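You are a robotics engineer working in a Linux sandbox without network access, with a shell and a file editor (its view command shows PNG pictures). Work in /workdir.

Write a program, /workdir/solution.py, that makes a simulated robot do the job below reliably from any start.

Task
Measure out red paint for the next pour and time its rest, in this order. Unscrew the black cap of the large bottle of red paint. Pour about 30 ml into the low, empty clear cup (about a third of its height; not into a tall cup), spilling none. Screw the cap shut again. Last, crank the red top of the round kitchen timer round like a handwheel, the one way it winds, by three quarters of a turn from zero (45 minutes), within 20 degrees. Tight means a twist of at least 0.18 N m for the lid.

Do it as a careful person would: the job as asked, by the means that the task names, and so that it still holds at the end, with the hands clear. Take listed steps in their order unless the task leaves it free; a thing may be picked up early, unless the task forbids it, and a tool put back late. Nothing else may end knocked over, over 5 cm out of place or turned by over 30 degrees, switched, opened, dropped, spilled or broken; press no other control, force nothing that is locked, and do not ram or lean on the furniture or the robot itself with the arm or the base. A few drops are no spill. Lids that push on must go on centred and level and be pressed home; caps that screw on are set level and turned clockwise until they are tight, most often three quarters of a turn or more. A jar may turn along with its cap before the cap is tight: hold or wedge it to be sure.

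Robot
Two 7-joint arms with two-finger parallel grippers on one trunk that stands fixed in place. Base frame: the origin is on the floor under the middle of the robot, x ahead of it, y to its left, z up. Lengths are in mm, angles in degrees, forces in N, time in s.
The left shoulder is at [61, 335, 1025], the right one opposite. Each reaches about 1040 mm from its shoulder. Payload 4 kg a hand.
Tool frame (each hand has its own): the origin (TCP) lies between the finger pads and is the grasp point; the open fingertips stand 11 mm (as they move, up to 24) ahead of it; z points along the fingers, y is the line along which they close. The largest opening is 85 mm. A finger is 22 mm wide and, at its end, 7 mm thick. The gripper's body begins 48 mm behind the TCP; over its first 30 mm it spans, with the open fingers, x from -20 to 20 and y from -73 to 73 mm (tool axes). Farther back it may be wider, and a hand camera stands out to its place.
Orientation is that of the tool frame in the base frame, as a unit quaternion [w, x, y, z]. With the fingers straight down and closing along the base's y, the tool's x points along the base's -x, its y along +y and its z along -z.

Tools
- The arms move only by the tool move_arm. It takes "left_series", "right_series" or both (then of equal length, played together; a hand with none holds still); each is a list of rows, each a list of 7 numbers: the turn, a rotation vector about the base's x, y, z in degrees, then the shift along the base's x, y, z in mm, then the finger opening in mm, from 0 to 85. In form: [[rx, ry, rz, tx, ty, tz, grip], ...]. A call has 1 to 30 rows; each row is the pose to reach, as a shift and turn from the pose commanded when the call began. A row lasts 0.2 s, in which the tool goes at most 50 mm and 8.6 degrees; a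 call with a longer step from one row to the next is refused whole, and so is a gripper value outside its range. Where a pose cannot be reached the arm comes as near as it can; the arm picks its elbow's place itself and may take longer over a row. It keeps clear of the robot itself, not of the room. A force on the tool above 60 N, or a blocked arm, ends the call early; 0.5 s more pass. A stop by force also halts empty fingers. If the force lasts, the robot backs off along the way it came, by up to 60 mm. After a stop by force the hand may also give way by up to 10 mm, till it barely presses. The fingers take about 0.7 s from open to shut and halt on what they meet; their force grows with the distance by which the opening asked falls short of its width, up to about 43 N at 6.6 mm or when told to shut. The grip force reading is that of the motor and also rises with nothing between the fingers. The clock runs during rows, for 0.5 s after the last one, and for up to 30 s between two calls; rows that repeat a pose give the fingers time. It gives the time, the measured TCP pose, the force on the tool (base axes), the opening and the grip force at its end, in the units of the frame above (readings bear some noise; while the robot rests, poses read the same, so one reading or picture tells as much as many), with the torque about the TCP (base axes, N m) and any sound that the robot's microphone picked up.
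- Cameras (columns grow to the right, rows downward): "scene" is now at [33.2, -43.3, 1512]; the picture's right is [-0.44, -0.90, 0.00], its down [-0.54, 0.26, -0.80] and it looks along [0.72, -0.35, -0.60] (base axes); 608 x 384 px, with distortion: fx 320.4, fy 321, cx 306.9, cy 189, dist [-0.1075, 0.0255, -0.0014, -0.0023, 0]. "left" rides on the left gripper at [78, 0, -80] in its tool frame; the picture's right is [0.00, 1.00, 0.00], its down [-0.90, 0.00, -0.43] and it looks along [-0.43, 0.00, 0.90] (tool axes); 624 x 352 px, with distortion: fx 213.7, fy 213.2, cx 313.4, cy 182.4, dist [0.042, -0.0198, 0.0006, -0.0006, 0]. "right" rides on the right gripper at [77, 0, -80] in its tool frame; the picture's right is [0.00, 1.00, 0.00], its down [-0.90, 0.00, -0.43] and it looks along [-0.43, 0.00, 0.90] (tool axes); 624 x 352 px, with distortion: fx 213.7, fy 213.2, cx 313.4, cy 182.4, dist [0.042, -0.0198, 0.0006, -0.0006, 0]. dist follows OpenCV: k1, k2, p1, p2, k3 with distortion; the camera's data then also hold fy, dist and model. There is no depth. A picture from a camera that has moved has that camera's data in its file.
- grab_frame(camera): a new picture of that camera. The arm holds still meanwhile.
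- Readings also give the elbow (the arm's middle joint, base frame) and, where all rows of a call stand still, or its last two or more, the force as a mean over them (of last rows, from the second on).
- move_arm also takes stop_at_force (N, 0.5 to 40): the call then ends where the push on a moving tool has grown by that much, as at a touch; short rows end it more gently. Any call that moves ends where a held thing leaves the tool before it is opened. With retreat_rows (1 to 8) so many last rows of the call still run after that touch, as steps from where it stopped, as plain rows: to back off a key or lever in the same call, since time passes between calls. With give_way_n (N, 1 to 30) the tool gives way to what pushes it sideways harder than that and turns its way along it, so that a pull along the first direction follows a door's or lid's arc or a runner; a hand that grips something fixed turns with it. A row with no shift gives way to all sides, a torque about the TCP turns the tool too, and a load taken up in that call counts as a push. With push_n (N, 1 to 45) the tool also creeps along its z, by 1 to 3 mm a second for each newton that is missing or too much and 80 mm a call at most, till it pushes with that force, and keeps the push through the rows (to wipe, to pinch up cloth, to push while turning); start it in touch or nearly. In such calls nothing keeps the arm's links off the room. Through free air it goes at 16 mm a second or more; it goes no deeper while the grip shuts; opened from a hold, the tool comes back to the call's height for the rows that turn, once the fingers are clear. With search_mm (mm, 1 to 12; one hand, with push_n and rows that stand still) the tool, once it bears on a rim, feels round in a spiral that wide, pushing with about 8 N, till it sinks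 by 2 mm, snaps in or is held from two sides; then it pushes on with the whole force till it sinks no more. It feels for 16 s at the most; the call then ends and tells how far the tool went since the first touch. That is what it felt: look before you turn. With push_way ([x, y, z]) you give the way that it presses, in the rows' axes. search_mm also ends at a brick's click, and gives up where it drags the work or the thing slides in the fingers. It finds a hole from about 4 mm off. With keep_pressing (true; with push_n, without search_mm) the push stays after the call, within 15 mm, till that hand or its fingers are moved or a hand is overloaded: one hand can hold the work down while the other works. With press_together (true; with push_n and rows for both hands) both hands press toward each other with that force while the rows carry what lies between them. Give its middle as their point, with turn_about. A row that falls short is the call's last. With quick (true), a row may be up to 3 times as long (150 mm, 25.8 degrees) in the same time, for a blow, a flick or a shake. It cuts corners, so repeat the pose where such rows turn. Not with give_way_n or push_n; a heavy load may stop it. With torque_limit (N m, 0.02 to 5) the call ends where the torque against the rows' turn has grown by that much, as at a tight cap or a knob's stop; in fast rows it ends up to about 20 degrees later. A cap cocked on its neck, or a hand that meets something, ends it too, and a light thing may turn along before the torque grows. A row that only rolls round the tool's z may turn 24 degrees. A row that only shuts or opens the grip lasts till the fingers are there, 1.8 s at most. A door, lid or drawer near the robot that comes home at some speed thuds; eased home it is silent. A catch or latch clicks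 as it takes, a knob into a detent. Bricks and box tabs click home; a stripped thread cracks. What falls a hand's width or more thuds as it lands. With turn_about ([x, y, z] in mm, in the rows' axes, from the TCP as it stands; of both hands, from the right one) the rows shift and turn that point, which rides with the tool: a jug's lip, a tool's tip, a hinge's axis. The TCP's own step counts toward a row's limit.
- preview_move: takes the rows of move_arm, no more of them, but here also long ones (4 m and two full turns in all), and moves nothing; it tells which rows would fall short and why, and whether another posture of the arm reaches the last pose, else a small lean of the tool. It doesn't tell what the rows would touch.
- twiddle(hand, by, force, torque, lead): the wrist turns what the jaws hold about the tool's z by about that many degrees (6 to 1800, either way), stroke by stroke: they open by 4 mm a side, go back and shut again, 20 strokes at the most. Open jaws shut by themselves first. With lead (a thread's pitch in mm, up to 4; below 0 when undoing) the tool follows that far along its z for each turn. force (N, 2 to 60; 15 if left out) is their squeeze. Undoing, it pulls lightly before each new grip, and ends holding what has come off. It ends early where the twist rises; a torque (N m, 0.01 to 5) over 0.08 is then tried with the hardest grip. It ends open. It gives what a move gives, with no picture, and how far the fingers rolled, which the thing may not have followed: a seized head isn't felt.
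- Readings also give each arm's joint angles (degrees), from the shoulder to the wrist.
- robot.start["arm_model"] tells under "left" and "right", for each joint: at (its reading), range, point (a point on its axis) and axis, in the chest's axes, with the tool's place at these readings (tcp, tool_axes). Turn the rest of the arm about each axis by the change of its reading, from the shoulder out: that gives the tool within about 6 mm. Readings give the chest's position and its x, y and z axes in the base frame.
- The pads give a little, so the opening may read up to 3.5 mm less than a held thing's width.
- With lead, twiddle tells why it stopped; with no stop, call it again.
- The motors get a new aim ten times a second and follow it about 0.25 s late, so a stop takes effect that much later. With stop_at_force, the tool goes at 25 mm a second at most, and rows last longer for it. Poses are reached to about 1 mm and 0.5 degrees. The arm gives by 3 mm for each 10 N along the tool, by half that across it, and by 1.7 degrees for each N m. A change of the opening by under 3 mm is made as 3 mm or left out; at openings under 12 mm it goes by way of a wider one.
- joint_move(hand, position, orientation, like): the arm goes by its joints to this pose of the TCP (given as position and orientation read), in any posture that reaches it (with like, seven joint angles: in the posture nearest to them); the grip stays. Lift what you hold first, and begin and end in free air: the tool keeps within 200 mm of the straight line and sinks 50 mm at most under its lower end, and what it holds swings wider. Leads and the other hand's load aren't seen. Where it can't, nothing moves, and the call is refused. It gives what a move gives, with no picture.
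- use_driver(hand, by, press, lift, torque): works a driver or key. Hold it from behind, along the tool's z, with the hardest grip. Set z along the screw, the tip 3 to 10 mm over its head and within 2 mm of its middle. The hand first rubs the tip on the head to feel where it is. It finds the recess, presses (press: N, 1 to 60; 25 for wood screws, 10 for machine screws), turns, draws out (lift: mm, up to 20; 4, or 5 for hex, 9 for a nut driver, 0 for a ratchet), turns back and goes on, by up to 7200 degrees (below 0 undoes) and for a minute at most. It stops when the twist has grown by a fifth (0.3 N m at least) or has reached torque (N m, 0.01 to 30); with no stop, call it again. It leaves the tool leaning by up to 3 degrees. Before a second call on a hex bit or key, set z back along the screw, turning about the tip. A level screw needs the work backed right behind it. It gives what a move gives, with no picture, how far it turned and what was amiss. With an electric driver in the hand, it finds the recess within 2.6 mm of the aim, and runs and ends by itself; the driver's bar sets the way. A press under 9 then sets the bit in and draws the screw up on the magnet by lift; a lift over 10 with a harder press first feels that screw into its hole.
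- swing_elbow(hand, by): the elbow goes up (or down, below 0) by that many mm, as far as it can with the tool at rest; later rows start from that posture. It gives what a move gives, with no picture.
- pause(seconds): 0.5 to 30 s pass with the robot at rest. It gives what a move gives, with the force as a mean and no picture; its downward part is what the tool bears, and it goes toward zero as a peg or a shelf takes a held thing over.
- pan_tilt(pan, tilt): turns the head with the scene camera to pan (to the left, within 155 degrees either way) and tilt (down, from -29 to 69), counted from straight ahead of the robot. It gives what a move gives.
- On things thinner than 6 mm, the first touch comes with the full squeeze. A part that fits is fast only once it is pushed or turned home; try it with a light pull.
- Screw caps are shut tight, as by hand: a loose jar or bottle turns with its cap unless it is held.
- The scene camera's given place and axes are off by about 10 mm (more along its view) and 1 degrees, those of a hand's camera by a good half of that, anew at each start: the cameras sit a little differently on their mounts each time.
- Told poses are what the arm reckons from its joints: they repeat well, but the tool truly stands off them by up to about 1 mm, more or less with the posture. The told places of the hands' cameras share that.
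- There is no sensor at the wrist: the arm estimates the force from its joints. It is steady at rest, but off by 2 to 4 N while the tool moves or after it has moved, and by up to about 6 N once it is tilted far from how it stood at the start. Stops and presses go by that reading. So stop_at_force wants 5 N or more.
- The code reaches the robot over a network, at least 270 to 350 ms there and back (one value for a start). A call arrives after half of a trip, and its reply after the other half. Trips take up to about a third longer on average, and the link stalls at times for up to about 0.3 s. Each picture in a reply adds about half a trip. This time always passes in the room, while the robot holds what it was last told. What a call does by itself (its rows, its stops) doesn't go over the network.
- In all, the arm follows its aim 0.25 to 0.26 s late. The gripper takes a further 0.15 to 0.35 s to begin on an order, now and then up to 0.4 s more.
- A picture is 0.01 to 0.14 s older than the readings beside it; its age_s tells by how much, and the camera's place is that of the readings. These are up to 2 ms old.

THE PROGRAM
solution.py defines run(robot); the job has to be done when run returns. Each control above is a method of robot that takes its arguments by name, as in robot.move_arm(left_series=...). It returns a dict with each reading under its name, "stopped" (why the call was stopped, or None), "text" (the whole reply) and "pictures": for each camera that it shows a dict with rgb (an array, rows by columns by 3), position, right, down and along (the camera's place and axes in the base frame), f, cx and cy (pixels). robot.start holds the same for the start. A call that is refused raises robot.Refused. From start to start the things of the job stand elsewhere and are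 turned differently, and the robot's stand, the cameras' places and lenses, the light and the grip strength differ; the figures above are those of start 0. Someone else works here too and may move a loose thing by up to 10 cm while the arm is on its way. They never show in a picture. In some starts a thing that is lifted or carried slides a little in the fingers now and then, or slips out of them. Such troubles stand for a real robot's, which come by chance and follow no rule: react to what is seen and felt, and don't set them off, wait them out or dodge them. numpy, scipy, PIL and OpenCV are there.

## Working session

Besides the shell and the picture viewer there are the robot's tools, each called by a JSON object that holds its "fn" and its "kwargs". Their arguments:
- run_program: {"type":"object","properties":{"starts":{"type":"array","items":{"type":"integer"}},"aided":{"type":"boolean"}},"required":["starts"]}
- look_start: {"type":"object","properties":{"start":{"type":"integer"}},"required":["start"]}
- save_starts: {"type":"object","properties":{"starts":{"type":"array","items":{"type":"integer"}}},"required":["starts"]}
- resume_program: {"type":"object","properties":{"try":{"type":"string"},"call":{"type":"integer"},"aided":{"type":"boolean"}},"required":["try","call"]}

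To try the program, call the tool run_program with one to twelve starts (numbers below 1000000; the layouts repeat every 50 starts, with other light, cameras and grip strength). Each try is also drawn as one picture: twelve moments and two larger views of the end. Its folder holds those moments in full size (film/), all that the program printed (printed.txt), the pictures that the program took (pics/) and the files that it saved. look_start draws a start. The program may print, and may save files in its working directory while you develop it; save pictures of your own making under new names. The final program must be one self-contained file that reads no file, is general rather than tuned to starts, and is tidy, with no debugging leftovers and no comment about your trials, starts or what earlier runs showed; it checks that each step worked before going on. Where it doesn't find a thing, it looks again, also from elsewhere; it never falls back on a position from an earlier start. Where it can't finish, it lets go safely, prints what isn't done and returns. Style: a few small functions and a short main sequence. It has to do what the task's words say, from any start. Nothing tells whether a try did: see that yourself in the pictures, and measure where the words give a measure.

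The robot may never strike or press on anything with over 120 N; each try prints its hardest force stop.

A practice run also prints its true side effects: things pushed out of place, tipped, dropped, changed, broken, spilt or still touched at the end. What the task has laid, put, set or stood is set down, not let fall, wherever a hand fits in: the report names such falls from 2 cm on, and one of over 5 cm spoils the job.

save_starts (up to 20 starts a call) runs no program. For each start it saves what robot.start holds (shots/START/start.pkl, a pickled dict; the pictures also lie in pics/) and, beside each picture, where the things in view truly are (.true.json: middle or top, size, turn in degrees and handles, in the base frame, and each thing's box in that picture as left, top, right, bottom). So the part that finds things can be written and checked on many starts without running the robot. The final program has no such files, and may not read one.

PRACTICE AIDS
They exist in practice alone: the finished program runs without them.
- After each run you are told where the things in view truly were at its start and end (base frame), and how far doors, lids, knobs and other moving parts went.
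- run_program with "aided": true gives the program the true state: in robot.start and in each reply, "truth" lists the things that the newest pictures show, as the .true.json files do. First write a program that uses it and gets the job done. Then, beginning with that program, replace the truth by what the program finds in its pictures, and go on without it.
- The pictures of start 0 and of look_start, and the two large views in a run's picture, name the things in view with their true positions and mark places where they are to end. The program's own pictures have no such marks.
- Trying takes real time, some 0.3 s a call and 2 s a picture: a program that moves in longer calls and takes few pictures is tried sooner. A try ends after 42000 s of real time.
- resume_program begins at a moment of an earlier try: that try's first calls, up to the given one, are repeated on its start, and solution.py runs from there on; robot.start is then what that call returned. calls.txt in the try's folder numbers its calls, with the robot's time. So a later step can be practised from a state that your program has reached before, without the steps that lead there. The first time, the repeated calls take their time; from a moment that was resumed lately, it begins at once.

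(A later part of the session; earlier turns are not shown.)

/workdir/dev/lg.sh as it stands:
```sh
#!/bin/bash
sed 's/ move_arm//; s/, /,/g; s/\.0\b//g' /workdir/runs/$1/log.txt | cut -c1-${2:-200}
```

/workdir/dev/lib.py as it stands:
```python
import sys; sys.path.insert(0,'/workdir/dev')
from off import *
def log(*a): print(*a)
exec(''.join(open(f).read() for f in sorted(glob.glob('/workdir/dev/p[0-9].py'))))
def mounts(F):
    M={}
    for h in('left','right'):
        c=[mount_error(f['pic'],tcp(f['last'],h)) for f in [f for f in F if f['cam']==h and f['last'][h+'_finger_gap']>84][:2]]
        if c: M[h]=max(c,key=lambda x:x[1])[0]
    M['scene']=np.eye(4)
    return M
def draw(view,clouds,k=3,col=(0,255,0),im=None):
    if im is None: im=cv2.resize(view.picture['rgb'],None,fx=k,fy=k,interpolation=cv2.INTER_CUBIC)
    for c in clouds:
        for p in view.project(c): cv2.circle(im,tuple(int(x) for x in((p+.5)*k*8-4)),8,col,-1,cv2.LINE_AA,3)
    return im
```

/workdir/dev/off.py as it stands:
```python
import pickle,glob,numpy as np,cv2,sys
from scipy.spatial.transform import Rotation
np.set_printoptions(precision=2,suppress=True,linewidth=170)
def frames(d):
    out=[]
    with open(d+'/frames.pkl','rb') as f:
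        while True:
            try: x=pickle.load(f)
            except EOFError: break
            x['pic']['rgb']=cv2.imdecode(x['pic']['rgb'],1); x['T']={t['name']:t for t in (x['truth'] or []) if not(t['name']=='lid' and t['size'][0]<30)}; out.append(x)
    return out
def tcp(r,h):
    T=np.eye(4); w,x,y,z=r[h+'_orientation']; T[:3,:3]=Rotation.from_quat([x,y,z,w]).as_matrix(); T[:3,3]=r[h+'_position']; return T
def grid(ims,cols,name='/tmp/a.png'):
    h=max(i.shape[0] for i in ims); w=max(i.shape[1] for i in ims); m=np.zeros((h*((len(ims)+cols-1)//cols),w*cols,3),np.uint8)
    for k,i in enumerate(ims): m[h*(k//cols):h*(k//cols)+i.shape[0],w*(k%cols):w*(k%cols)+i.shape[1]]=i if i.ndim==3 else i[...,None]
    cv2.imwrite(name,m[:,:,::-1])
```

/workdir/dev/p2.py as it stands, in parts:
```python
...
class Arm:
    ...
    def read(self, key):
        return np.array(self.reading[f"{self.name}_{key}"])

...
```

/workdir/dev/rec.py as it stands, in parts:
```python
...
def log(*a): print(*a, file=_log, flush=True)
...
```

```bash
cd /workdir && cat > dev/sum.py <<'EOF'
import sys,re
for d in sys.argv[1:]:
    L=open(d+'/log.txt').read().split('\n'); print('==',d)
    sq=lambda s:re.sub(r'\s+',' ',s).replace('[ ','[').replace(' ]',']').replace(', ',',')
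    g=lambda p:[sq(l[len(p):]).strip() for l in L if l.startswith(p)]
    r=[l.split() for l in L if l.startswith('roll')]
    print(' survey',[re.findall(r"'(\w\w)\w*': \(\[[^]]*\],([\d.]{1,4})",x) for x in g('survey')].__repr__().replace("'",'').replace(', ',' '))
    print(' locate',' '.join(f"{x.split()[0][:3]}:{x.split(']')[1].split()[0][:4]}/{x.split()[-1]}" for x in g('locate')))
    print(' slid',' '.join(f"{x.split()[2]}{'*'+x.split()[1] if x.split()[1]!='1' else ''}:{x[x.index('slid')+6:].split()[0]}" for x in g('in_hand')))
    print(' dose',' '.join(f'{a[1]}:{a[3]}' for a in r if float(a[3])>0),'|',[round(float(x),1) for x in g('poured')],'seat',g('seat'),'gap',g('cap_gap'))
    for l in L:
        if l.startswith(('REFUSED','TROUBLE')): print(' ',sq(l)[:160])
        elif 'gap=' in l and ('stopped' in l or 'rolled' in l or 'sound' in l):
            t=sq(l[l.index(']',l.index('J='))+1:]).replace('; the commanded pose is now the measured pose','').replace('the twist at the wrist rose to the ','').replace('its thread and is still held','').replace('stopped','st').replace('fingers ','')
            print(' ',l.split()[0],l.split()[2][-30:],t[:110])
    print(' wound',' '.join(g('wound')))
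EOF
python3 dev/sum.py runs/020*
```

```text
== runs/020_start1
 survey [[(cu 0.99) (ti 0.98) (bo 0.98)]]
 locate bot:0.68/0.92 bot:0.81/0.92 cup:0.99/0.99 cup:0.96/0.99 cap:0.83/0.99 tim:1.0/0.99 tim:0.95/0.99 tim:0.95/0.99 tim:0.95/0.99 tim:0.95/0.99 tim:0.94/0.99 tim:0.94/0.99
 slid 0.79:-1.1 0.83:-1. 0.7:-2.3 0.75:-2. 0.89:1. 0.87:1.2 0.87*2:-12.3 0.85:-12.5 0.86:-12.2 0.76:-12.1 0.76:-11.7 0.75:-12.1 0.88:-11.8 0.86:-11.8 0.87:-11.8 0.89:2.2 0.87:1.9 0.88:1.4 0.8:1.5 0.84*6:-4.
 dose 85:11.4 85:13.0 85:12.6 85.5:16.0 85.5:16.0 86.0:17.7 86.0:19.5 86.0:20.8 86.0:19.9 86.5:22.6 86.5:23.1 86.5:24.4 86.5:25.4 86.5:25.4 87.0:28.6 | [31.0] seat ['-0.3'] gap ['[0. -0.1 0.]']
  #43 ttle>unscrew><genexpr>>twiddle  rolled: -350.0 / strokes: 3 / st: it has come off 
  #147 close_bottle><genexpr>>twiddle  rolled: 270.0 / strokes: 4 / st: torque asked for
  #184 wind_timer>crank  stops so far: 1 / st in row 26 (right hand): the arm was blocked; the commanded pose is now the measured one
  #193 wind_timer>crank  stops so far: 2 / st in row 26 (right hand): the arm was blocked; the commanded pose is now the measured one
  #212 wind_timer>crank  stops so far: 2 / st in row 3 (right hand): the held thing left the tool; the commanded pose is now the measu
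 wound 0.2 59.0 118.1 173.3 235.1 272.8
== runs/020_start2
 survey [[(bo 0.89) (cu 0.87) (ti 1.0)]]
 locate bot:0.8/0.91 bot:0.92/0.91 cup:0.99/0.99 cup:1.0/0.99 cap:0.82/0.99 tim:1.0/0.99 tim:0.99/0.99 tim:0.97/0.99 tim:0.97/0.99 tim:0.97/0.99 tim:0.97/0.99 tim:0.98/0.99
 slid 0.73:-0.5 0.8:-0.1 0.79:-0.3 0.82:1.1 0.76:2.1 0.83:2.3 0.85:1.9 0.8:2.3 0.83:2. 0.82:1.6 0.81:2.3 0.78:2. 0.77:2.7 0.83:2. 0.79:5.1 0.81:2.7 0.69*12:2.9 0.68*12:2.8 0.78:2.9 0.72:3.2
 dose 89:24.0 | [30.6] seat ['0.1'] gap ['[0. 0. 0.1]']
  #43 ttle>unscrew><genexpr>>twiddle  rolled: -360.0 / strokes: 3 / st: it has come off 
  #132 close_bottle  st in row 10 (left hand): the force on the tool changed by as much as was asked; the commanded pose now lies 
  #136 close_bottle><genexpr>>twiddle  rolled: 260.0 / strokes: 4 / st: torque asked for
  #164 wind_timer>crank  stops so far: 1 / st in row 26 (right hand): the arm was blocked; the commanded pose is now the measured one
  #173 wind_timer>crank  stops so far: 2 / st in row 26 (right hand): the arm was blocked; the commanded pose is now the measured one
  #182 wind_timer>crank  stops so far: 3 / st in row 26 (right hand): the arm was blocked; the commanded pose is now the measured one
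  #191 wind_timer>crank  stops so far: 4 / st in row 26 (right hand): the arm was blocked; the commanded pose is now the measured one
  #200 wind_timer>crank  stops so far: 5 / st in row 26 (right hand): the arm was blocked; the commanded pose is now the measured one
 wound 0.0 62.8 125.0 188.6 247.4 268.7
== runs/020_start6
 survey [[(cu 0.85) (bo 0.94) (ti 1.0)]]
 locate bot:0.77/0.95 bot:0.89/0.95 cup:0.99/0.99 cup:0.97/0.99 cap:0.83/0.99 tim:1.0/0.99 tim:1.0/0.99 tim:1.0/0.99 tim:1.0/0.99 tim:1.0/0.99 tim:1.0/0.99 tim:1.0/0.99
 slid 0.75:0. 0.71:0.3 0.76:-0. 0.75:2.3 0.75:2.1 0.95:2.2 0.94:1.2 0.93:1.7 0.92:2.2 0.71*9:0.2 0.71:0.1 0.89:0.8 0.86:0.4 0.9:0.9 0.94:0.6 0.93:4.6 0.76:4.5 0.77:3.9 0.72:3.9 0.79:4.8
 dose 88:7.3 88:14.7 88:17.7 88:20.8 88:24.0 88:26.3 | [29.1] seat ['13.5'] gap ['[-0.2 -0.4 -0.2]']
  #43 ttle>unscrew><genexpr>>twiddle  rolled: -350.0 / strokes: 3 / st: it has come off 
  #136 close_bottle  st in row 6 (right hand): the force on the tool changed by as much as was asked; the commanded pose now lies 
  #140 close_bottle><genexpr>>twiddle  rolled: 260.0 / strokes: 4 / st: torque asked for
  #168 wind_timer>crank  stops so far: 1 / st in row 26 (left hand): the arm was blocked; the commanded pose is now the measured one
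  #177 wind_timer>crank  stops so far: 2 / st in row 26 (left hand): the arm was blocked; the commanded pose is now the measured one
  #186 wind_timer>crank  stops so far: 3 / st in row 26 (left hand): the arm was blocked; the commanded pose is now the measured one
  #195 wind_timer>crank  stops so far: 4 / st in row 26 (left hand): the arm was blocked; the commanded pose is now the measured one
  #204 wind_timer>crank  stops so far: 5 / st in row 26 (left hand): the arm was blocked; the commanded pose is now the measured one
 wound 0.6 53.3 121.0 182.8 238.9 268.0
== runs/020_start7
 survey [[(cu 0.99) (ti 0.99) (bo 0.83)]]
 locate bot:0.72/0.92 bot:0.78/0.87 cup:1.0/0.99 cup:0.99/0.99 cap:0.88/0.99 tim:1.0/0.99 tim:1.0/0.99 tim:1.0/0.99 tim:1.0/0.99 tim:1.0/0.99 tim:1.0/0.99 tim:1.0/0.99
 slid 0.89:-0.3 0.8:-0.2 0.77:-0.5 0.76:0.9 0.78:-0.1 0.9:0. 0.92:-0. 0.88:-0.1 0.87:-0.5 0.77:-0.5 0.75:-0.2 0.82:-0.2 0.84:-0.3 0.9:0.2 0.88:2.4 0.84:2.2 0.72*2:2. 0.69*12:2.3 0.68*12:2.3 0.74:2.6
 dose 88:6.9 88:14.3 88:19.5 88:21.7 88:24.4 88:26.8 | [32.0] seat ['14.3'] gap ['[0. -0.2 -0.2]']
  #43 ttle>unscrew><genexpr>>twiddle  rolled: -360.0 / strokes: 3 / st: it has come off 
  #135 close_bottle  st in row 7 (left hand): the force on the tool changed by as much as was asked; the commanded pose now lies o
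  #139 close_bottle><genexpr>>twiddle  rolled: 260.0 / strokes: 4 / st: torque asked for
  #176 wind_timer>crank  stops so far: 1 / st in row 26 (right hand): the arm was blocked; the commanded pose is now the measured one
  #185 wind_timer>crank  stops so far: 2 / st in row 26 (right hand): the arm was blocked; the commanded pose is now the measured one
  #194 wind_timer>crank  stops so far: 3 / st in row 26 (right hand): the arm was blocked; the commanded pose is now the measured one
  #204 wind_timer>crank  stops so far: 3 / st in row 3 (right hand): the held thing left the tool; the commanded pose is now the measu
 wound 0.0 64.1 125.0 196.6 247.5 271.8
```

```bash
cd /workdir && for s in 6 7 1; do dev/lg.sh 020_start$s 200 | sed -n '/fetch_cap>travel joint/,/cap_gap/p' | sed 's/ T=\[[^]]*\]//; s/ J=\[[^]]*\]//' | grep -v park; done; dev/lg.sh 020_start2 200 | sed -n '/^roll 86/,/^poured/p'
```

```text
#127 t=242.9 close_bottle>fetch_cap>travel joint_move right p=[678.4,-378.2,1020] F=[1.2,-0.7,-0.2] gap=60.4 
#128 t=244.7 close_bottle>fetch_cap>travel right p=[707.9,-380.2,864.7] F=[-0.2,-0.7,1.5] gap=60.4 
#128   truth large p [678,-159,854] y179 t0 
locate cap [ 707.5 -377.5] 0.83 [ 708.2 -377.8] 0.99
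#130 t=247.9 close_bottle>fetch_cap right p=[708.2,-377.3,803.8] F=[0.1,-1.1,1.6] gap=60.4 
#130   truth large p [677,-159,854] y179 t0 
#131 t=250.1 close_bottle>fetch_cap>take>grip right p=[708.3,-377.3,804.3] F=[0.1,-1.1,1.7] gap=36 
#131   truth lid [708,-377,791] y160 t0 
#133 t=252.8 close_bottle>fetch_cap right p=[708,-377.7,844.5] F=[-0.3,-0.4,1] gap=36 
#133   truth lid [708,-378,831] y160 t0 
#134 t=257.1 close_bottle>fetch_cap right p=[675.5,-160.7,963.2] F=[-0.2,-0.5,-0.5] gap=36 
#134   truth large p [678,-159,854] y179 t0 ; lid [676,-161,949] y180 t0 
#136 t=259.9 close_bottle right p=[675.7,-160.7,952.2] F=[-0.3,-0.1,1] gap=36 stopped in row 6 (right hand): the force on the tool changed by as much as w
#136   truth large p [677,-159,854] y179 t0 ; lid [676,-161,938] y180 t0 
seat 13.5
#138 t=262.1 close_bottle>grip right p=[675.8,-160.8,952.2] F=[-0.4,0,0.7] gap=50 
#138   truth lid [677,-159,924] y171 t0 
#139 t=263.8 close_bottle right p=[675.8,-160.8,939] F=[0.2,-1,1.2] gap=50 
#140 t=294.5 close_bottle><genexpr>>twiddle twiddle right p=[677.2,-159.5,935.3] F=[-1.4,0.3,0.4] gap=52.8 fingers rolled: 260 / strokes: 4 / stopped: t
#140   truth large p [677,-159,854] y178 t0 ; lid [677,-159,921] y-99 t0 
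#141 t=296 close_bottle>withdraw>grip right p=[677.2,-159.5,935.3] F=[-1.5,0.3,0.4] gap=78 
#142 t=297.4 close_bottle>withdraw right p=[677.6,-159.2,965.6] F=[-0.5,0.8,-0.1] gap=78 
in_hand cap 1 0.76 mid [ 675.1 -159.9  854.6] cap [ 675.4 -160.3  921.6] lean [ 0.3 -0.4] slid [ 4.5  0.6 -0.6]
cap_gap [-0.2 -0.4 -0.2]
#126 t=236.6 close_bottle>fetch_cap>travel joint_move left p=[661.3,489,1019.9] F=[1.3,0.2,-0.8] gap=60.3 
#127 t=238.6 close_bottle>fetch_cap>travel left p=[704,500,863.5] F=[0.9,-0.3,-0.9] gap=60.3 
locate cap [702.5 500. ] 0.88 [703.8 499.9] 0.99
#129 t=241.8 close_bottle>fetch_cap left p=[703.7,499.9,803.6] F=[1.1,0,-0.1] gap=60.3 
#130 t=244.1 close_bottle>fetch_cap>take>grip left p=[703.7,500,804] F=[0.8,-0.1,-0.2] gap=36 
#130   truth lid [704,500,791] y82 t0 
#132 t=246.9 close_bottle>fetch_cap left p=[703.3,499.6,844.1] F=[0.4,0.4,-0.8] gap=36 
#132   truth lid [704,500,831] y82 t0 
#133 t=250.5 close_bottle>fetch_cap left p=[699.6,359.5,962.2] F=[2,-0.1,-0.3] gap=36 
#133   truth lid [700,359,948] y70 t0 
#135 t=253.2 close_bottle left p=[700.2,359.2,952.4] F=[1,-0.1,-0.2] gap=36 stopped in row 7 (left hand): the force on the tool changed by as much as was asked
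#135   truth lid [700,359,939] y70 t0 
seat 14.3
#137 t=255.1 close_bottle>grip left p=[700.2,359.2,952.3] F=[1.2,0,-0.3] gap=50.1 
#137   truth lid [700,360,924] y69 t0 
#138 t=256.7 close_bottle left p=[699.4,358.8,938.1] F=[0.5,-0.5,0.8] gap=50.1 
#139 t=287.8 close_bottle><genexpr>>twiddle twiddle left p=[699.5,359.2,936.4] F=[1.6,0.3,-1.5] gap=54 fingers rolled: 260 / strokes: 4 / stopped: the twist a
#139   truth large p [699,360,854] y84 t0 ; lid [699,360,921] y158 t0 
#140 t=289.3 close_bottle>withdraw>grip left p=[699.5,359.2,936.4] F=[1.7,0.2,-1.5] gap=78.9 
#141 t=290.7 close_bottle>withdraw left p=[699.6,359.4,966.6] F=[1.1,0,0.4] gap=78.9 
in_hand cap 2 0.72 mid [699.3 359.  853.9] cap [699.6 359.  920.9] lean [ 0.2 -0. ] slid [ 2.   0.1 -0. ]
cap_gap [ 0.  -0.2 -0.2]
#134 t=257.5 close_bottle>fetch_cap>travel joint_move right p=[678.7,-379.2,1019.3] F=[0,-0.7,0.6] gap=60 
#135 t=259.4 close_bottle>fetch_cap>travel right p=[692.1,-379.8,864.4] F=[0.2,-0.9,0.1] gap=60 
locate cap [ 690. -380.] 0.83 [ 690.9 -379.9] 0.99
#137 t=262.6 close_bottle>fetch_cap right p=[690.4,-380.1,803.8] F=[0.9,0.2,-0.7] gap=60 
#138 t=264.8 close_bottle>fetch_cap>take>grip right p=[690.6,-380.1,804.1] F=[0.6,0.1,-0.6] gap=36 
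#138   truth lid [691,-380,791] y144 t0 
#140 t=267.6 close_bottle>fetch_cap right p=[690.7,-380.4,844.6] F=[-0.5,0.2,0.1] gap=36 
#140   truth lid [691,-380,831] y144 t0 
#141 t=271.3 close_bottle>fetch_cap right p=[676.7,-222.2,961.8] F=[-0.5,0,0.6] gap=36 
#141   truth lid [678,-222,948] y159 t0 
#143 t=274.7 close_bottle right p=[676.8,-222.3,937.7] F=[-0.6,-0.7,6.6] gap=36 
#143   truth lid [678,-222,924] y159 t0 
seat -0.3
#145 t=277.1 close_bottle>grip right p=[676.7,-222.4,937.6] F=[1.1,-0.7,-0.1] gap=50 
#145   truth lid [677,-222,924] y159 t0 
#146 t=278.5 close_bottle right p=[677.9,-222.6,932.9] F=[0.3,0.4,2.1] gap=50 
#147 t=309.6 close_bottle><genexpr>>twiddle twiddle right p=[677.5,-222.5,930.8] F=[0.7,0.3,0.2] gap=52.9 fingers rolled: 270 / strokes: 4 / stopped: t
#147   truth large p [677,-222,854] y152 t0 ; lid [677,-222,921] y-113 t0 
#148 t=311.2 close_bottle>withdraw>grip right p=[677.4,-222.5,930.7] F=[0.5,0.1,0] gap=77.5 
#149 t=312.6 close_bottle>withdraw right p=[678,-222.5,961.2] F=[-1,-1,-0.6] gap=77.5 
in_hand cap 1 0.87 mid [ 677.3 -222.1  853.8] cap [ 677.1 -221.9  920.8] lean [-0.1  0.1] slid [1.9 0.  0.6]
cap_gap [ 0.  -0.1  0. ]
roll 86 ml 0
#97 t=202.6 pour>dose right p=[839.8,-20.6,876.4] F=[2.3,0.4,-3.6] T=[0.02,-0.24,-0.1] gap=49.3 J=[20,66,2,85,11,-56,80] 
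#97   truth large p [838,-17,876] y40 t86 
#98   truth large p [838,-17,877] y40 t86 
roll 87 ml 0
#99 t=204.3 pour>dose right p=[839.9,-19.9,876.1] F=[1.5,-0.6,-2.3] T=[-0.12,-0.21,-0.03] gap=49.3 J=[20,67,3,85,11,-55,80] 
#99   truth large p [838,-16,876] y38 t87 
#100   truth large p [839,-17,876] y38 t87 
roll 88 ml 0
#101 t=205.9 pour>dose right p=[839.9,-20.5,876.4] F=[2.2,-0.8,-2.5] T=[-0.05,-0.17,0.01] gap=49.3 J=[20,67,3,85,11,-56,81] 
#101   truth large p [838,-17,877] y37 t88 
#102   truth large p [838,-17,876] y37 t88 
roll 89 ml 24
#103 t=208 pour>dose right p=[839.9,-20.8,876.8] F=[0.2,-0.2,-3.2] T=[-0.05,-0.18,-0.34] gap=49.3 J=[17,67,-2,85,12,-55,73] 
#103   truth large p [839,-17,878] y51 t76 
#104 t=210.9 pour>dose pause 
poured 30.55141312543404
```

```bash
cd /workdir && cat > /tmp/t.py <<'EOF'
exec(open('dev/lib.py').read())
ims=[]
for s in (6,7,1):
    F=frames(f'runs/020_start{s}')
    fs=[f for f in F if f['who'] in('close_bottle>look','close_bottle>fetch_cap>look')]
    print([(f['n'],f['cam']) for f in fs])
    ims+=[f['pic']['rgb'][:,112:512] for f in fs]
grid(ims,3)
EOF
python3 /tmp/t.py
```

```text
[(132, 'right'), (135, 'left'), (137, 'left')]
[(131, 'left'), (134, 'right'), (136, 'right')]
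[(139, 'right'), (142, 'left'), (144, 'left')]
```

View /tmp/a.png

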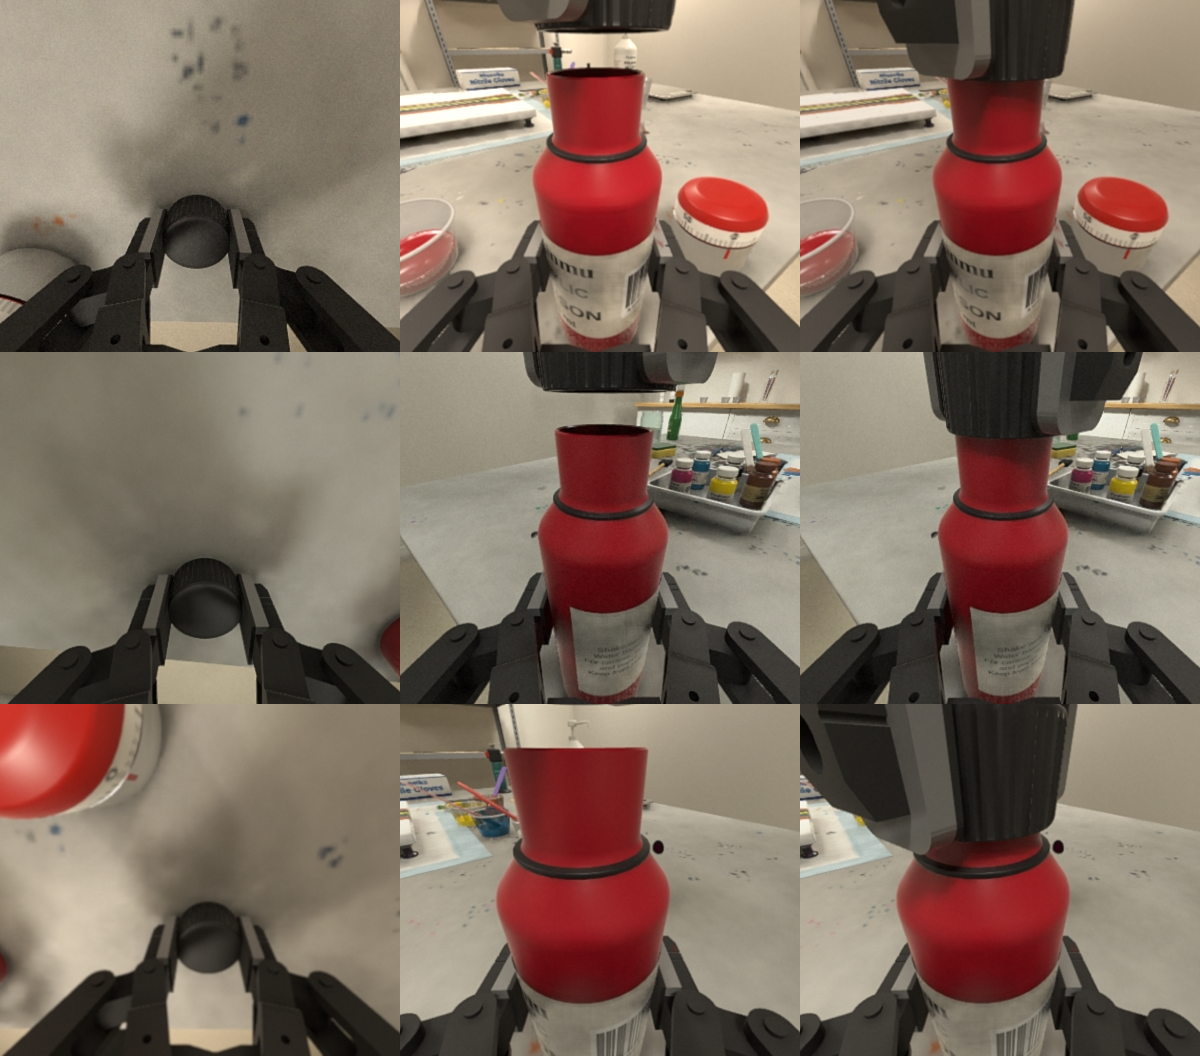

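```bash
cd /workdir && cat > /tmp/t.py <<'EOF'
exec(open('dev/lib.py').read())
ims=[]
for d,k0,k1 in (('020_start2',-5,None),('019_start2',-7,-2),('020_start6',-8,-3)):
    F=frames('runs/'+d)
    fs=[f for f in F if f['who']=='pour>dose>look'][k0:k1]
    print([(f['n'],f['last']['time'],round(f['pic']['age_s'],2)) for f in fs])
    ims+=[cv2.resize(f['pic']['rgb'][50:240,240:385],None,fx=2,fy=2,interpolation=cv2.INTER_CUBIC) for f in fs]
grid(ims,5)
EOF
python3 /tmp/t.py; for d in runs/01[38]* runs/019* runs/020*; do echo $d $(grep '^roll' $d/log.txt | awk '$4>0{printf "%s:%s ",$2,$4}') $(grep '^poured' $d/log.txt); done
```

```text
[(96, 200.8, 0.04), (98, 202.6, 0.05), (100, 204.3, 0.03), (102, 205.9, 0.05), (105, 210.9, 0.06)]
[(98, 204.5, 0.04), (100, 206.3, 0.06), (101, 206.3, 0.04), (102, 206.3, 0.04), (103, 206.3, 0.04)]
[(99, 196.8, 0.03), (101, 198.4, 0.03), (102, 198.4, 0.02), (103, 198.4, 0.03), (104, 198.4, 0.03)]
runs/013_start1
runs/018_start2 84:8.9 84:10.5 84:12.6 84:13.0 84:13.5 84:13.9 84:13.9 84.5:16.0 84.5:16.4 84.5:16.0 85.0:16.9 85.0:18.6 85.0:19.0 85.0:19.0 85.5:20.8 85.5:22.2 85.5:21.3 86.0:23.5 86.0:24.4 86.0:25.4 86.0:26.8 86.0:26.8 86.5:28.6 poured 31.514575909067595
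runs/018_start3 87:16.0 87:18.2 87:19.0 87:20.8 87:22.6 87:24.0 87:24.9 87:26.8 87:26.8 87.5:29.1 poured 31.514575909067595
runs/018_start4 87:17.3 87:19.0 87:19.5 87:21.7 87:21.7 87.5:26.3 poured 30.072248852112693
runs/018_start5 85:11.8 85:13.5 85:13.5 85.5:16.4 85.5:15.6 86.0:18.6 86.0:19.5 86.0:21.3 86.0:21.7 86.0:21.3 86.5:23.5 86.5:24.9 86.5:26.3 86.5:26.8 86.5:26.8 87.0:28.2 poured 32.97144620691572
runs/018_start6 85:12.6 85:14.3 85:15.1 85:15.6 85:15.6 85.5:16.4 85.5:17.7 85.5:18.6 85.5:18.6 86.0:21.3 86.0:22.2 86.0:21.3 86.5:26.3 poured 27.23093264545382
runs/018_start7 86:9.7 86:13.9 86:13.0 86.5:16.4 86.5:17.7 86.5:19.9 86.5:20.8 86.5:19.9 87.0:24.0 87.0:25.4 87.0:25.4 87.5:27.7 poured 34.44293269951426
runs/019_start2 88:10.1 88:16.9 88:20.8 88:23.5 88:27.2 poured 31.514575909067595
runs/020_start1 85:11.4 85:13.0 85:12.6 85.5:16.0 85.5:16.0 86.0:17.7 86.0:19.5 86.0:20.8 86.0:19.9 86.5:22.6 86.5:23.1 86.5:24.4 86.5:25.4 86.5:25.4 87.0:28.6 poured 31.03218791042077
runs/020_start2 89:24.0 poured 30.55141312543404
runs/020_start6 88:7.3 88:14.7 88:17.7 88:20.8 88:24.0 88:26.3 poured 29.118741032487296
runs/020_start7 88:6.9 88:14.3 88:19.5 88:21.7 88:24.4 88:26.8 poured 31.99857982336922
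```

View /tmp/a.png

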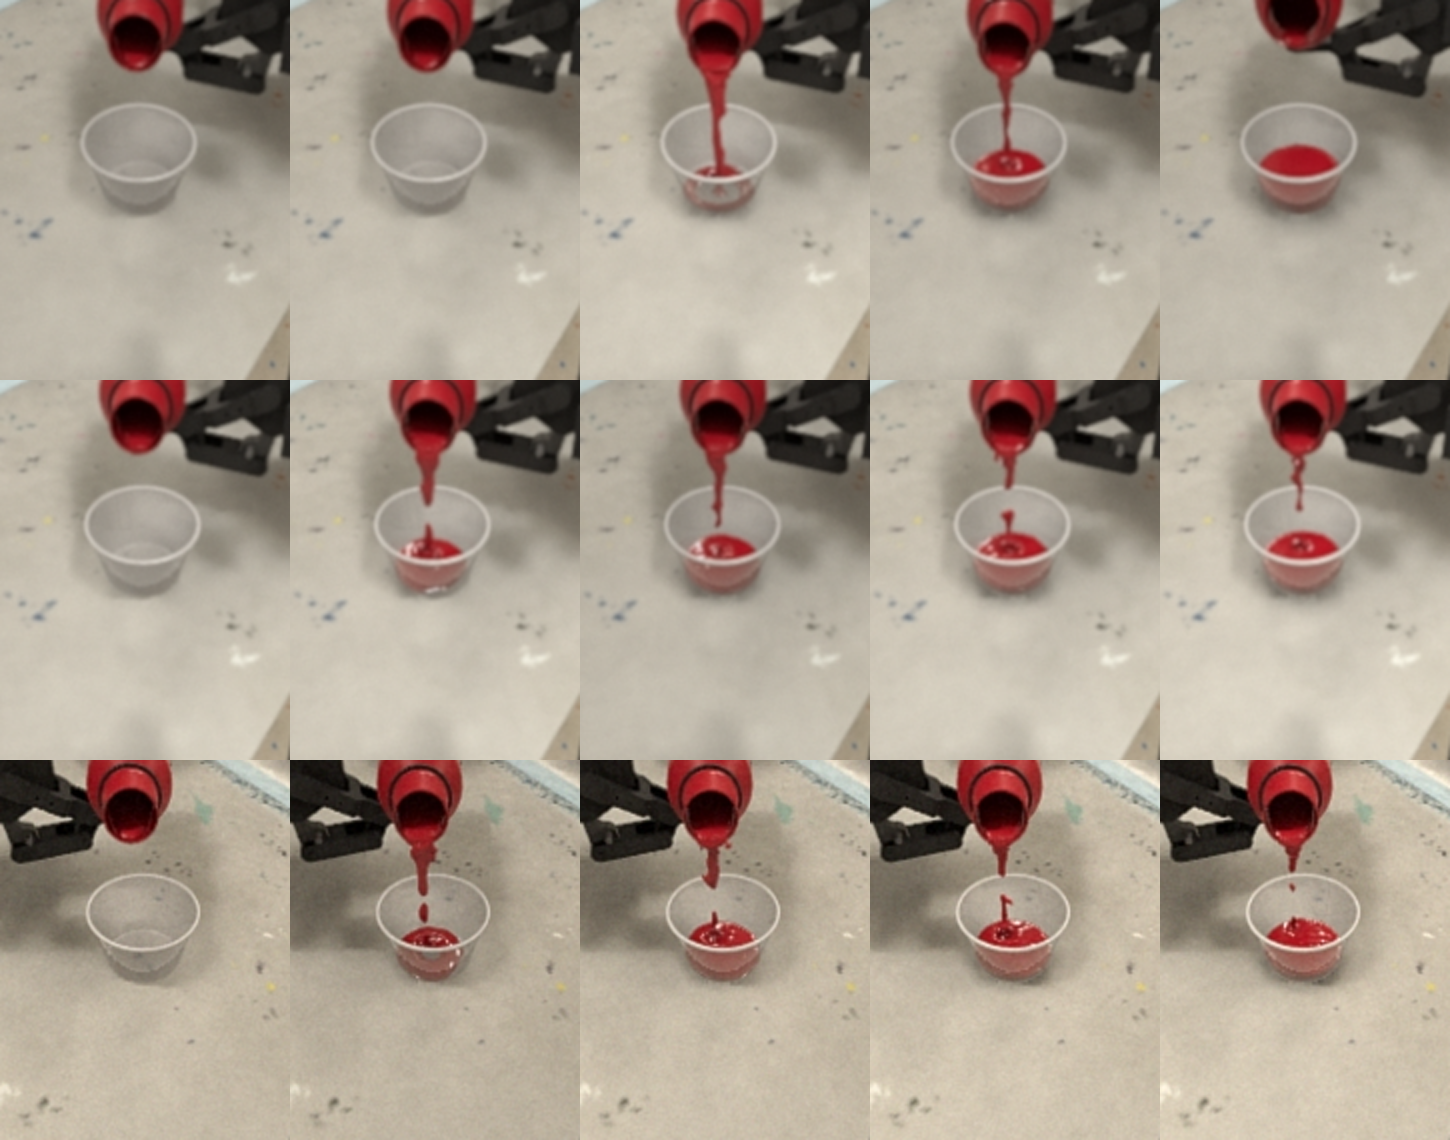

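```bash
cd /workdir && for s in 2 6; do dev/lg.sh 020_start$s 200 | sed -n '/^wound 0/,$p' | grep -v -E 'park|^locate|^scale' | sed 's/wind_timer>//; s/stops so far.*/BLOCKED/; s/; lid.*//' | head -48; done
```

```text
wound 0
#163 t=358.5 crank right p=[862.4,-227.9,858.8] F=[1.2,-1.3,-1.1] T=[0.1,-0.11,0.09] gap=46.4 J=[4,70,29,72,58,-69,-51] 
#164 t=365.6 crank right p=[860.7,-202.9,856.8] F=[1,1,0.4] T=[-0.1,-0.11,-0.42] gap=40 J=[48,77,46,74,-95,-26,28] BLOCKED
#164   truth dial [881,-213,828] y t 63.5; kitchen [881,-213,797] y166 t0 
#165 t=366.7 crank right p=[859.4,-202.7,855] F=[1.2,1.1,0.1] T=[-0.39,-0.21,-0.62] gap=46 J=[48,77,46,74,-95,-26,28] BLOCKED
#165   truth dial [881,-212,828] y t 63.2; kitchen [881,-212,797] y166 t0 
#166 t=368.4 crank>grip right p=[859.4,-202.7,854.1] F=[1,0.9,-0.7] T=[-0.36,-0.18,-0.46] gap=85.1 J=[48,77,46,74,-95,-26,28] BLOCKED
#166   truth dial [881,-212,828] y t 62.9
#167 t=369.9 crank right p=[859.9,-202.4,904.8] F=[0.4,0.6,-0.4] T=[-0.07,-0.09,-0.22] gap=84.7 J=[48,71,46,75,-97,-25,34] BLOCKED
#167   truth dial [881,-212,828] y t 62.8
#168 t=374.1 crank right p=[861.6,-227.5,894.3] F=[0.1,1.6,-0.3] T=[-0.03,-0.18,-0.19] gap=84.7 J=[-5,63,9,72,71,-57,-48] BLOCKED
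#168   truth dial [881,-212,828] y t 62.4
#169 t=375.6 wind_timer right p=[818.1,-269.8,876] F=[1.9,-1,-0.2] T=[0.18,0,-0.04] gap=84.7 J=[-10,64,10,81,68,-66,-38] BLOCKED
#169   truth dial [881,-212,828] y t 62.2
#171   truth dial [881,-212,828] y t 62.1
wound 62.8
#172 t=379.1 crank right p=[869.1,-224.8,858.6] F=[1.2,-0.7,-0.6] T=[0.12,-0.15,-0.14] gap=46 J=[-5,68,9,70,69,-57,-46] BLOCKED
#172   truth dial [881,-212,828] y t 61.9
#173 t=385.7 crank right p=[862.2,-203.7,855.1] F=[-0.6,-0.2,3.1] T=[-0.18,-0.02,-0.21] gap=45.5 J=[36,70,20,72,-78,-44,30] BLOCKED
#173   truth dial [884,-212,828] y t 124.1; kitchen [884,-212,797] y166 t0 
#174 t=386.9 crank right p=[863.2,-204.4,855.2] F=[0.2,0.3,3.3] T=[0.05,-0.28,-0.41] gap=46.4 J=[36,70,20,72,-78,-44,30] BLOCKED
#174   truth dial [885,-212,828] y t 124.1; kitchen [885,-212,797] y166 t0 
#175 t=388.8 crank>grip right p=[862.1,-204,851.8] F=[1.4,0.4,-0.1] T=[-0.11,-0.04,-0.3] gap=85.1 J=[36,70,20,72,-78,-44,31] BLOCKED
#175   truth dial [885,-212,828] y t 123.8
#176 t=390.3 crank right p=[861.8,-204.2,900.7] F=[2,-0.2,-0.4] T=[0,-0.03,-0.29] gap=85.1 J=[36,65,19,74,-80,-42,36] BLOCKED
#176   truth dial [885,-212,828] y t 123.6
#177 t=394.1 crank right p=[869.1,-223.9,894.7] F=[2,1.1,-1.6] T=[0.13,-0.17,-0.05] gap=85.1 J=[-7,64,5,70,74,-54,-48] BLOCKED
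#177   truth dial [885,-212,828] y t 123.3
#178 t=395.6 wind_timer right p=[825.4,-265.5,876.7] F=[1.4,-1,-1.2] T=[0.11,-0.13,-0.13] gap=85.1 J=[-13,64,4,79,71,-62,-37] BLOCKED
#178   truth dial [885,-212,828] y t 123.1
#180   truth dial [885,-212,828] y t 123
wound 125
#181 t=399.1 crank right p=[873,-223.5,859.6] F=[0.5,-0.8,-1.4] T=[0.17,-0.13,-0.18] gap=46.4 J=[-7,68,4,68,73,-54,-46] BLOCKED
#181   truth dial [885,-212,828] y t 122.8
#182 t=405.8 crank right p=[865.8,-203.5,855.2] F=[-0.2,1.5,2.4] T=[-0.21,-0.33,-0.49] gap=45.1 J=[33,70,14,71,-75,-48,33] BLOCKED
#182   truth dial [887,-212,828] y t 186.4; kitchen [887,-212,797] y165 t0 
#183 t=407.8 crank right p=[866.5,-205,855.3] F=[-0.6,1,3.7] T=[-0.11,-0.32,-0.22] gap=46 J=[32,70,14,71,-75,-47,33] BLOCKED
#183   truth dial [888,-213,828] y t 186.3; kitchen [888,-213,797] y165 t0 
#184 t=409.9 crank>grip right p=[866.5,-205,855.3] F=[0.5,0.4,-0.3] T=[-0.16,-0.23,-0.18] gap=85.1 J=[32,70,14,71,-75,-47,32] BLOCKED
#184   truth dial [888,-213,828] y t 186
#185 t=411.4 crank right p=[865.8,-204.2,900.7] F=[0.5,0.3,-0.1] T=[0.08,-0.19,-0.48] gap=85.1 J=[32,65,13,73,-77,-46,37] BLOCKED
#185   truth dial [888,-213,828] y t 185.9
#186 t=415.3 crank right p=[872.8,-224.4,894.7] F=[1.4,-0.9,-0.7] T=[0.06,-0.05,0.02] gap=85.1 J=[-11,64,-4,69,79,-48,-47] BLOCKED
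#186   truth dial [888,-213,828] y t 185.5
#187 t=416.6 wind_timer right p=[828.5,-265.8,877] F=[1.4,-1.7,-1.2] T=[0.16,-0.23,0.1] gap=85.1 J=[-18,64,-6,78,76,-55,-35] BLOCKED
#187   truth dial [888,-213,828] y t 185.4
#188   truth dial [888,-213,828] y t 185.3
wound 188.6
wound 0.6
#167 t=347.8 crank left p=[648.3,-266.9,858.8] F=[0.6,-0.5,0.3] T=[0.53,0.2,0.09] gap=46.4 J=[47,75,-34,63,-54,-68,57] 
#168 t=354.1 crank left p=[662.6,-252.5,851.7] F=[0.6,-0.3,-0.6] T=[0.16,0.05,-0.07] gap=55.6 J=[1,100,-80,70,76,-5,18] BLOCKED
#168   truth dial [668,-271,828] y t 54.5; kitchen [668,-271,797] y-136 t0 
#169 t=355.1 crank left p=[664.4,-253.5,854.6] F=[2.1,-1.7,1.6] T=[0.07,0.28,-0.25] gap=46.4 J=[1,99,-79,70,75,-5,18] BLOCKED
#169   truth dial [668,-271,828] y t 54.3
#170 t=356.8 crank>grip left p=[664.4,-253.6,853.4] F=[1.1,-0.9,-1] T=[0.05,-0.03,-0.28] gap=85.2 J=[2,98,-78,70,74,-5,18] BLOCKED
#170   truth dial [668,-271,828] y t 54
#171 t=358.2 crank left p=[664.4,-253.1,903.1] F=[0.3,-1.2,-0.7] T=[0.18,0.02,-0.17] gap=85.2 J=[2,90,-74,73,66,-7,17] BLOCKED
#171   truth dial [668,-271,828] y t 53.8
#172 t=361.8 crank left p=[648.3,-266.1,894.4] F=[0.6,1.3,-1.6] T=[0.25,-0.13,-0.19] gap=85.2 J=[56,67,-12,65,-70,-56,53] BLOCKED
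#172   truth dial [668,-271,828] y t 53.5
#173 t=363.2 wind_timer left p=[589,-256.8,876.2] F=[0.9,-0.5,-0.9] T=[0.37,0.11,0.18] gap=85.2 J=[61,67,-11,74,-67,-64,42] BLOCKED
#173   truth dial [668,-271,828] y t 53.3
#175   truth dial [668,-271,828] y t 53.2
wound 53.3
#176 t=366.6 crank left p=[651.5,-269.9,859.6] F=[-0.4,0.4,-0.1] T=[0.34,0.09,0.02] gap=46.4 J=[56,71,-11,62,-69,-56,50] BLOCKED
#176   truth dial [668,-271,828] y t 53
#177 t=373.3 crank left p=[664.3,-253.3,855.8] F=[-0.1,0,2.6] T=[0.18,0.15,-0.2] gap=42.4 J=[16,76,-25,62,89,-40,-39] BLOCKED
#177   truth dial [669,-272,828] y t 121.5; kitchen [669,-272,797] y-137 t0 
#178 t=374.4 crank left p=[664.6,-253.1,855.3] F=[1.4,-0.5,2.1] T=[0.14,0.1,-0.25] gap=46.4 J=[16,76,-25,62,89,-40,-39] BLOCKED
#178   truth dial [669,-272,828] y t 121.4
#179 t=376 crank>grip left p=[664.5,-253,853.9] F=[0.9,-1,-1] T=[0.02,0.12,-0.28] gap=85.2 J=[16,76,-25,62,89,-40,-39] BLOCKED
#179   truth dial [669,-272,828] y t 121.1
#180 t=377.5 crank left p=[664.6,-253,904.1] F=[0.4,-1.8,-1] T=[0.06,0.08,-0.12] gap=85.2 J=[17,70,-24,64,91,-40,-44] BLOCKED
#180   truth dial [669,-272,828] y t 121
#181 t=381.5 crank left p=[651.6,-269.3,893.2] F=[0.3,-0.7,0] T=[0.38,0.17,-0.01] gap=85.2 J=[62,66,2,64,-80,-48,51] BLOCKED
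#181   truth dial [669,-272,828] y t 120.6
#182 t=382.9 wind_timer left p=[592.4,-258.6,876.3] F=[0.2,0,-1.7] T=[0.31,-0.13,0.02] gap=85.2 J=[68,66,4,74,-75,-55,39] BLOCKED
#182   truth dial [669,-272,828] y t 120.5
#183   truth dial [669,-272,828] y t 120.4
wound 121
#185 t=386.3 crank left p=[652.1,-270.5,859.1] F=[1.5,0,-1.5] T=[0.29,-0.05,0.01] gap=46.4 J=[62,70,3,63,-78,-48,48] BLOCKED
#185   truth dial [669,-272,828] y t 120.1
#186 t=392.8 crank left p=[665.3,-255.3,856] F=[-0.4,-0.5,1.4] T=[0.24,0.17,-0.06] gap=42.4 J=[22,74,-12,62,80,-48,-41] BLOCKED
#186   truth dial [670,-273,828] y t 183.9; kitchen [670,-273,797] y-138 t0 
#187 t=393.9 crank left p=[665.5,-255.5,855.3] F=[0.6,0,0.3] T=[0.03,0.1,-0.12] gap=46.4 J=[22,74,-12,62,80,-47,-41] BLOCKED
#187   truth dial [670,-273,828] y t 183.7
#188 t=395.6 crank>grip left p=[665.3,-255.2,854.7] F=[0.4,-0.3,-1.6] T=[-0.03,0.04,-0.07] gap=85.2 J=[22,74,-12,62,80,-47,-41] BLOCKED
#188   truth dial [670,-273,828] y t 183.4
#189 t=397 crank left p=[665.4,-255.2,904.5] F=[1.3,-1,-0.8] T=[0.09,0.19,-0.2] gap=85.2 J=[22,68,-12,64,82,-46,-46] BLOCKED
#189   truth dial [670,-273,828] y t 183.3
#190 t=401 crank left p=[652.1,-269.8,893.5] F=[0,0.3,-0.7] T=[0.32,0.09,-0.09] gap=85.2 J=[66,67,11,64,-86,-43,51] BLOCKED
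#190   truth dial [670,-273,828] y t 182.9
#191 t=402.4 wind_timer left p=[592.5,-259.8,876.1] F=[0,0.2,-1.3] T=[0.35,-0.04,0.02] gap=85.2 J=[73,66,13,74,-80,-49,37] BLOCKED
#191   truth dial [670,-273,828] y t 182.7
#193   truth dial [670,-273,828] y t 182.6
wound 182.8
```

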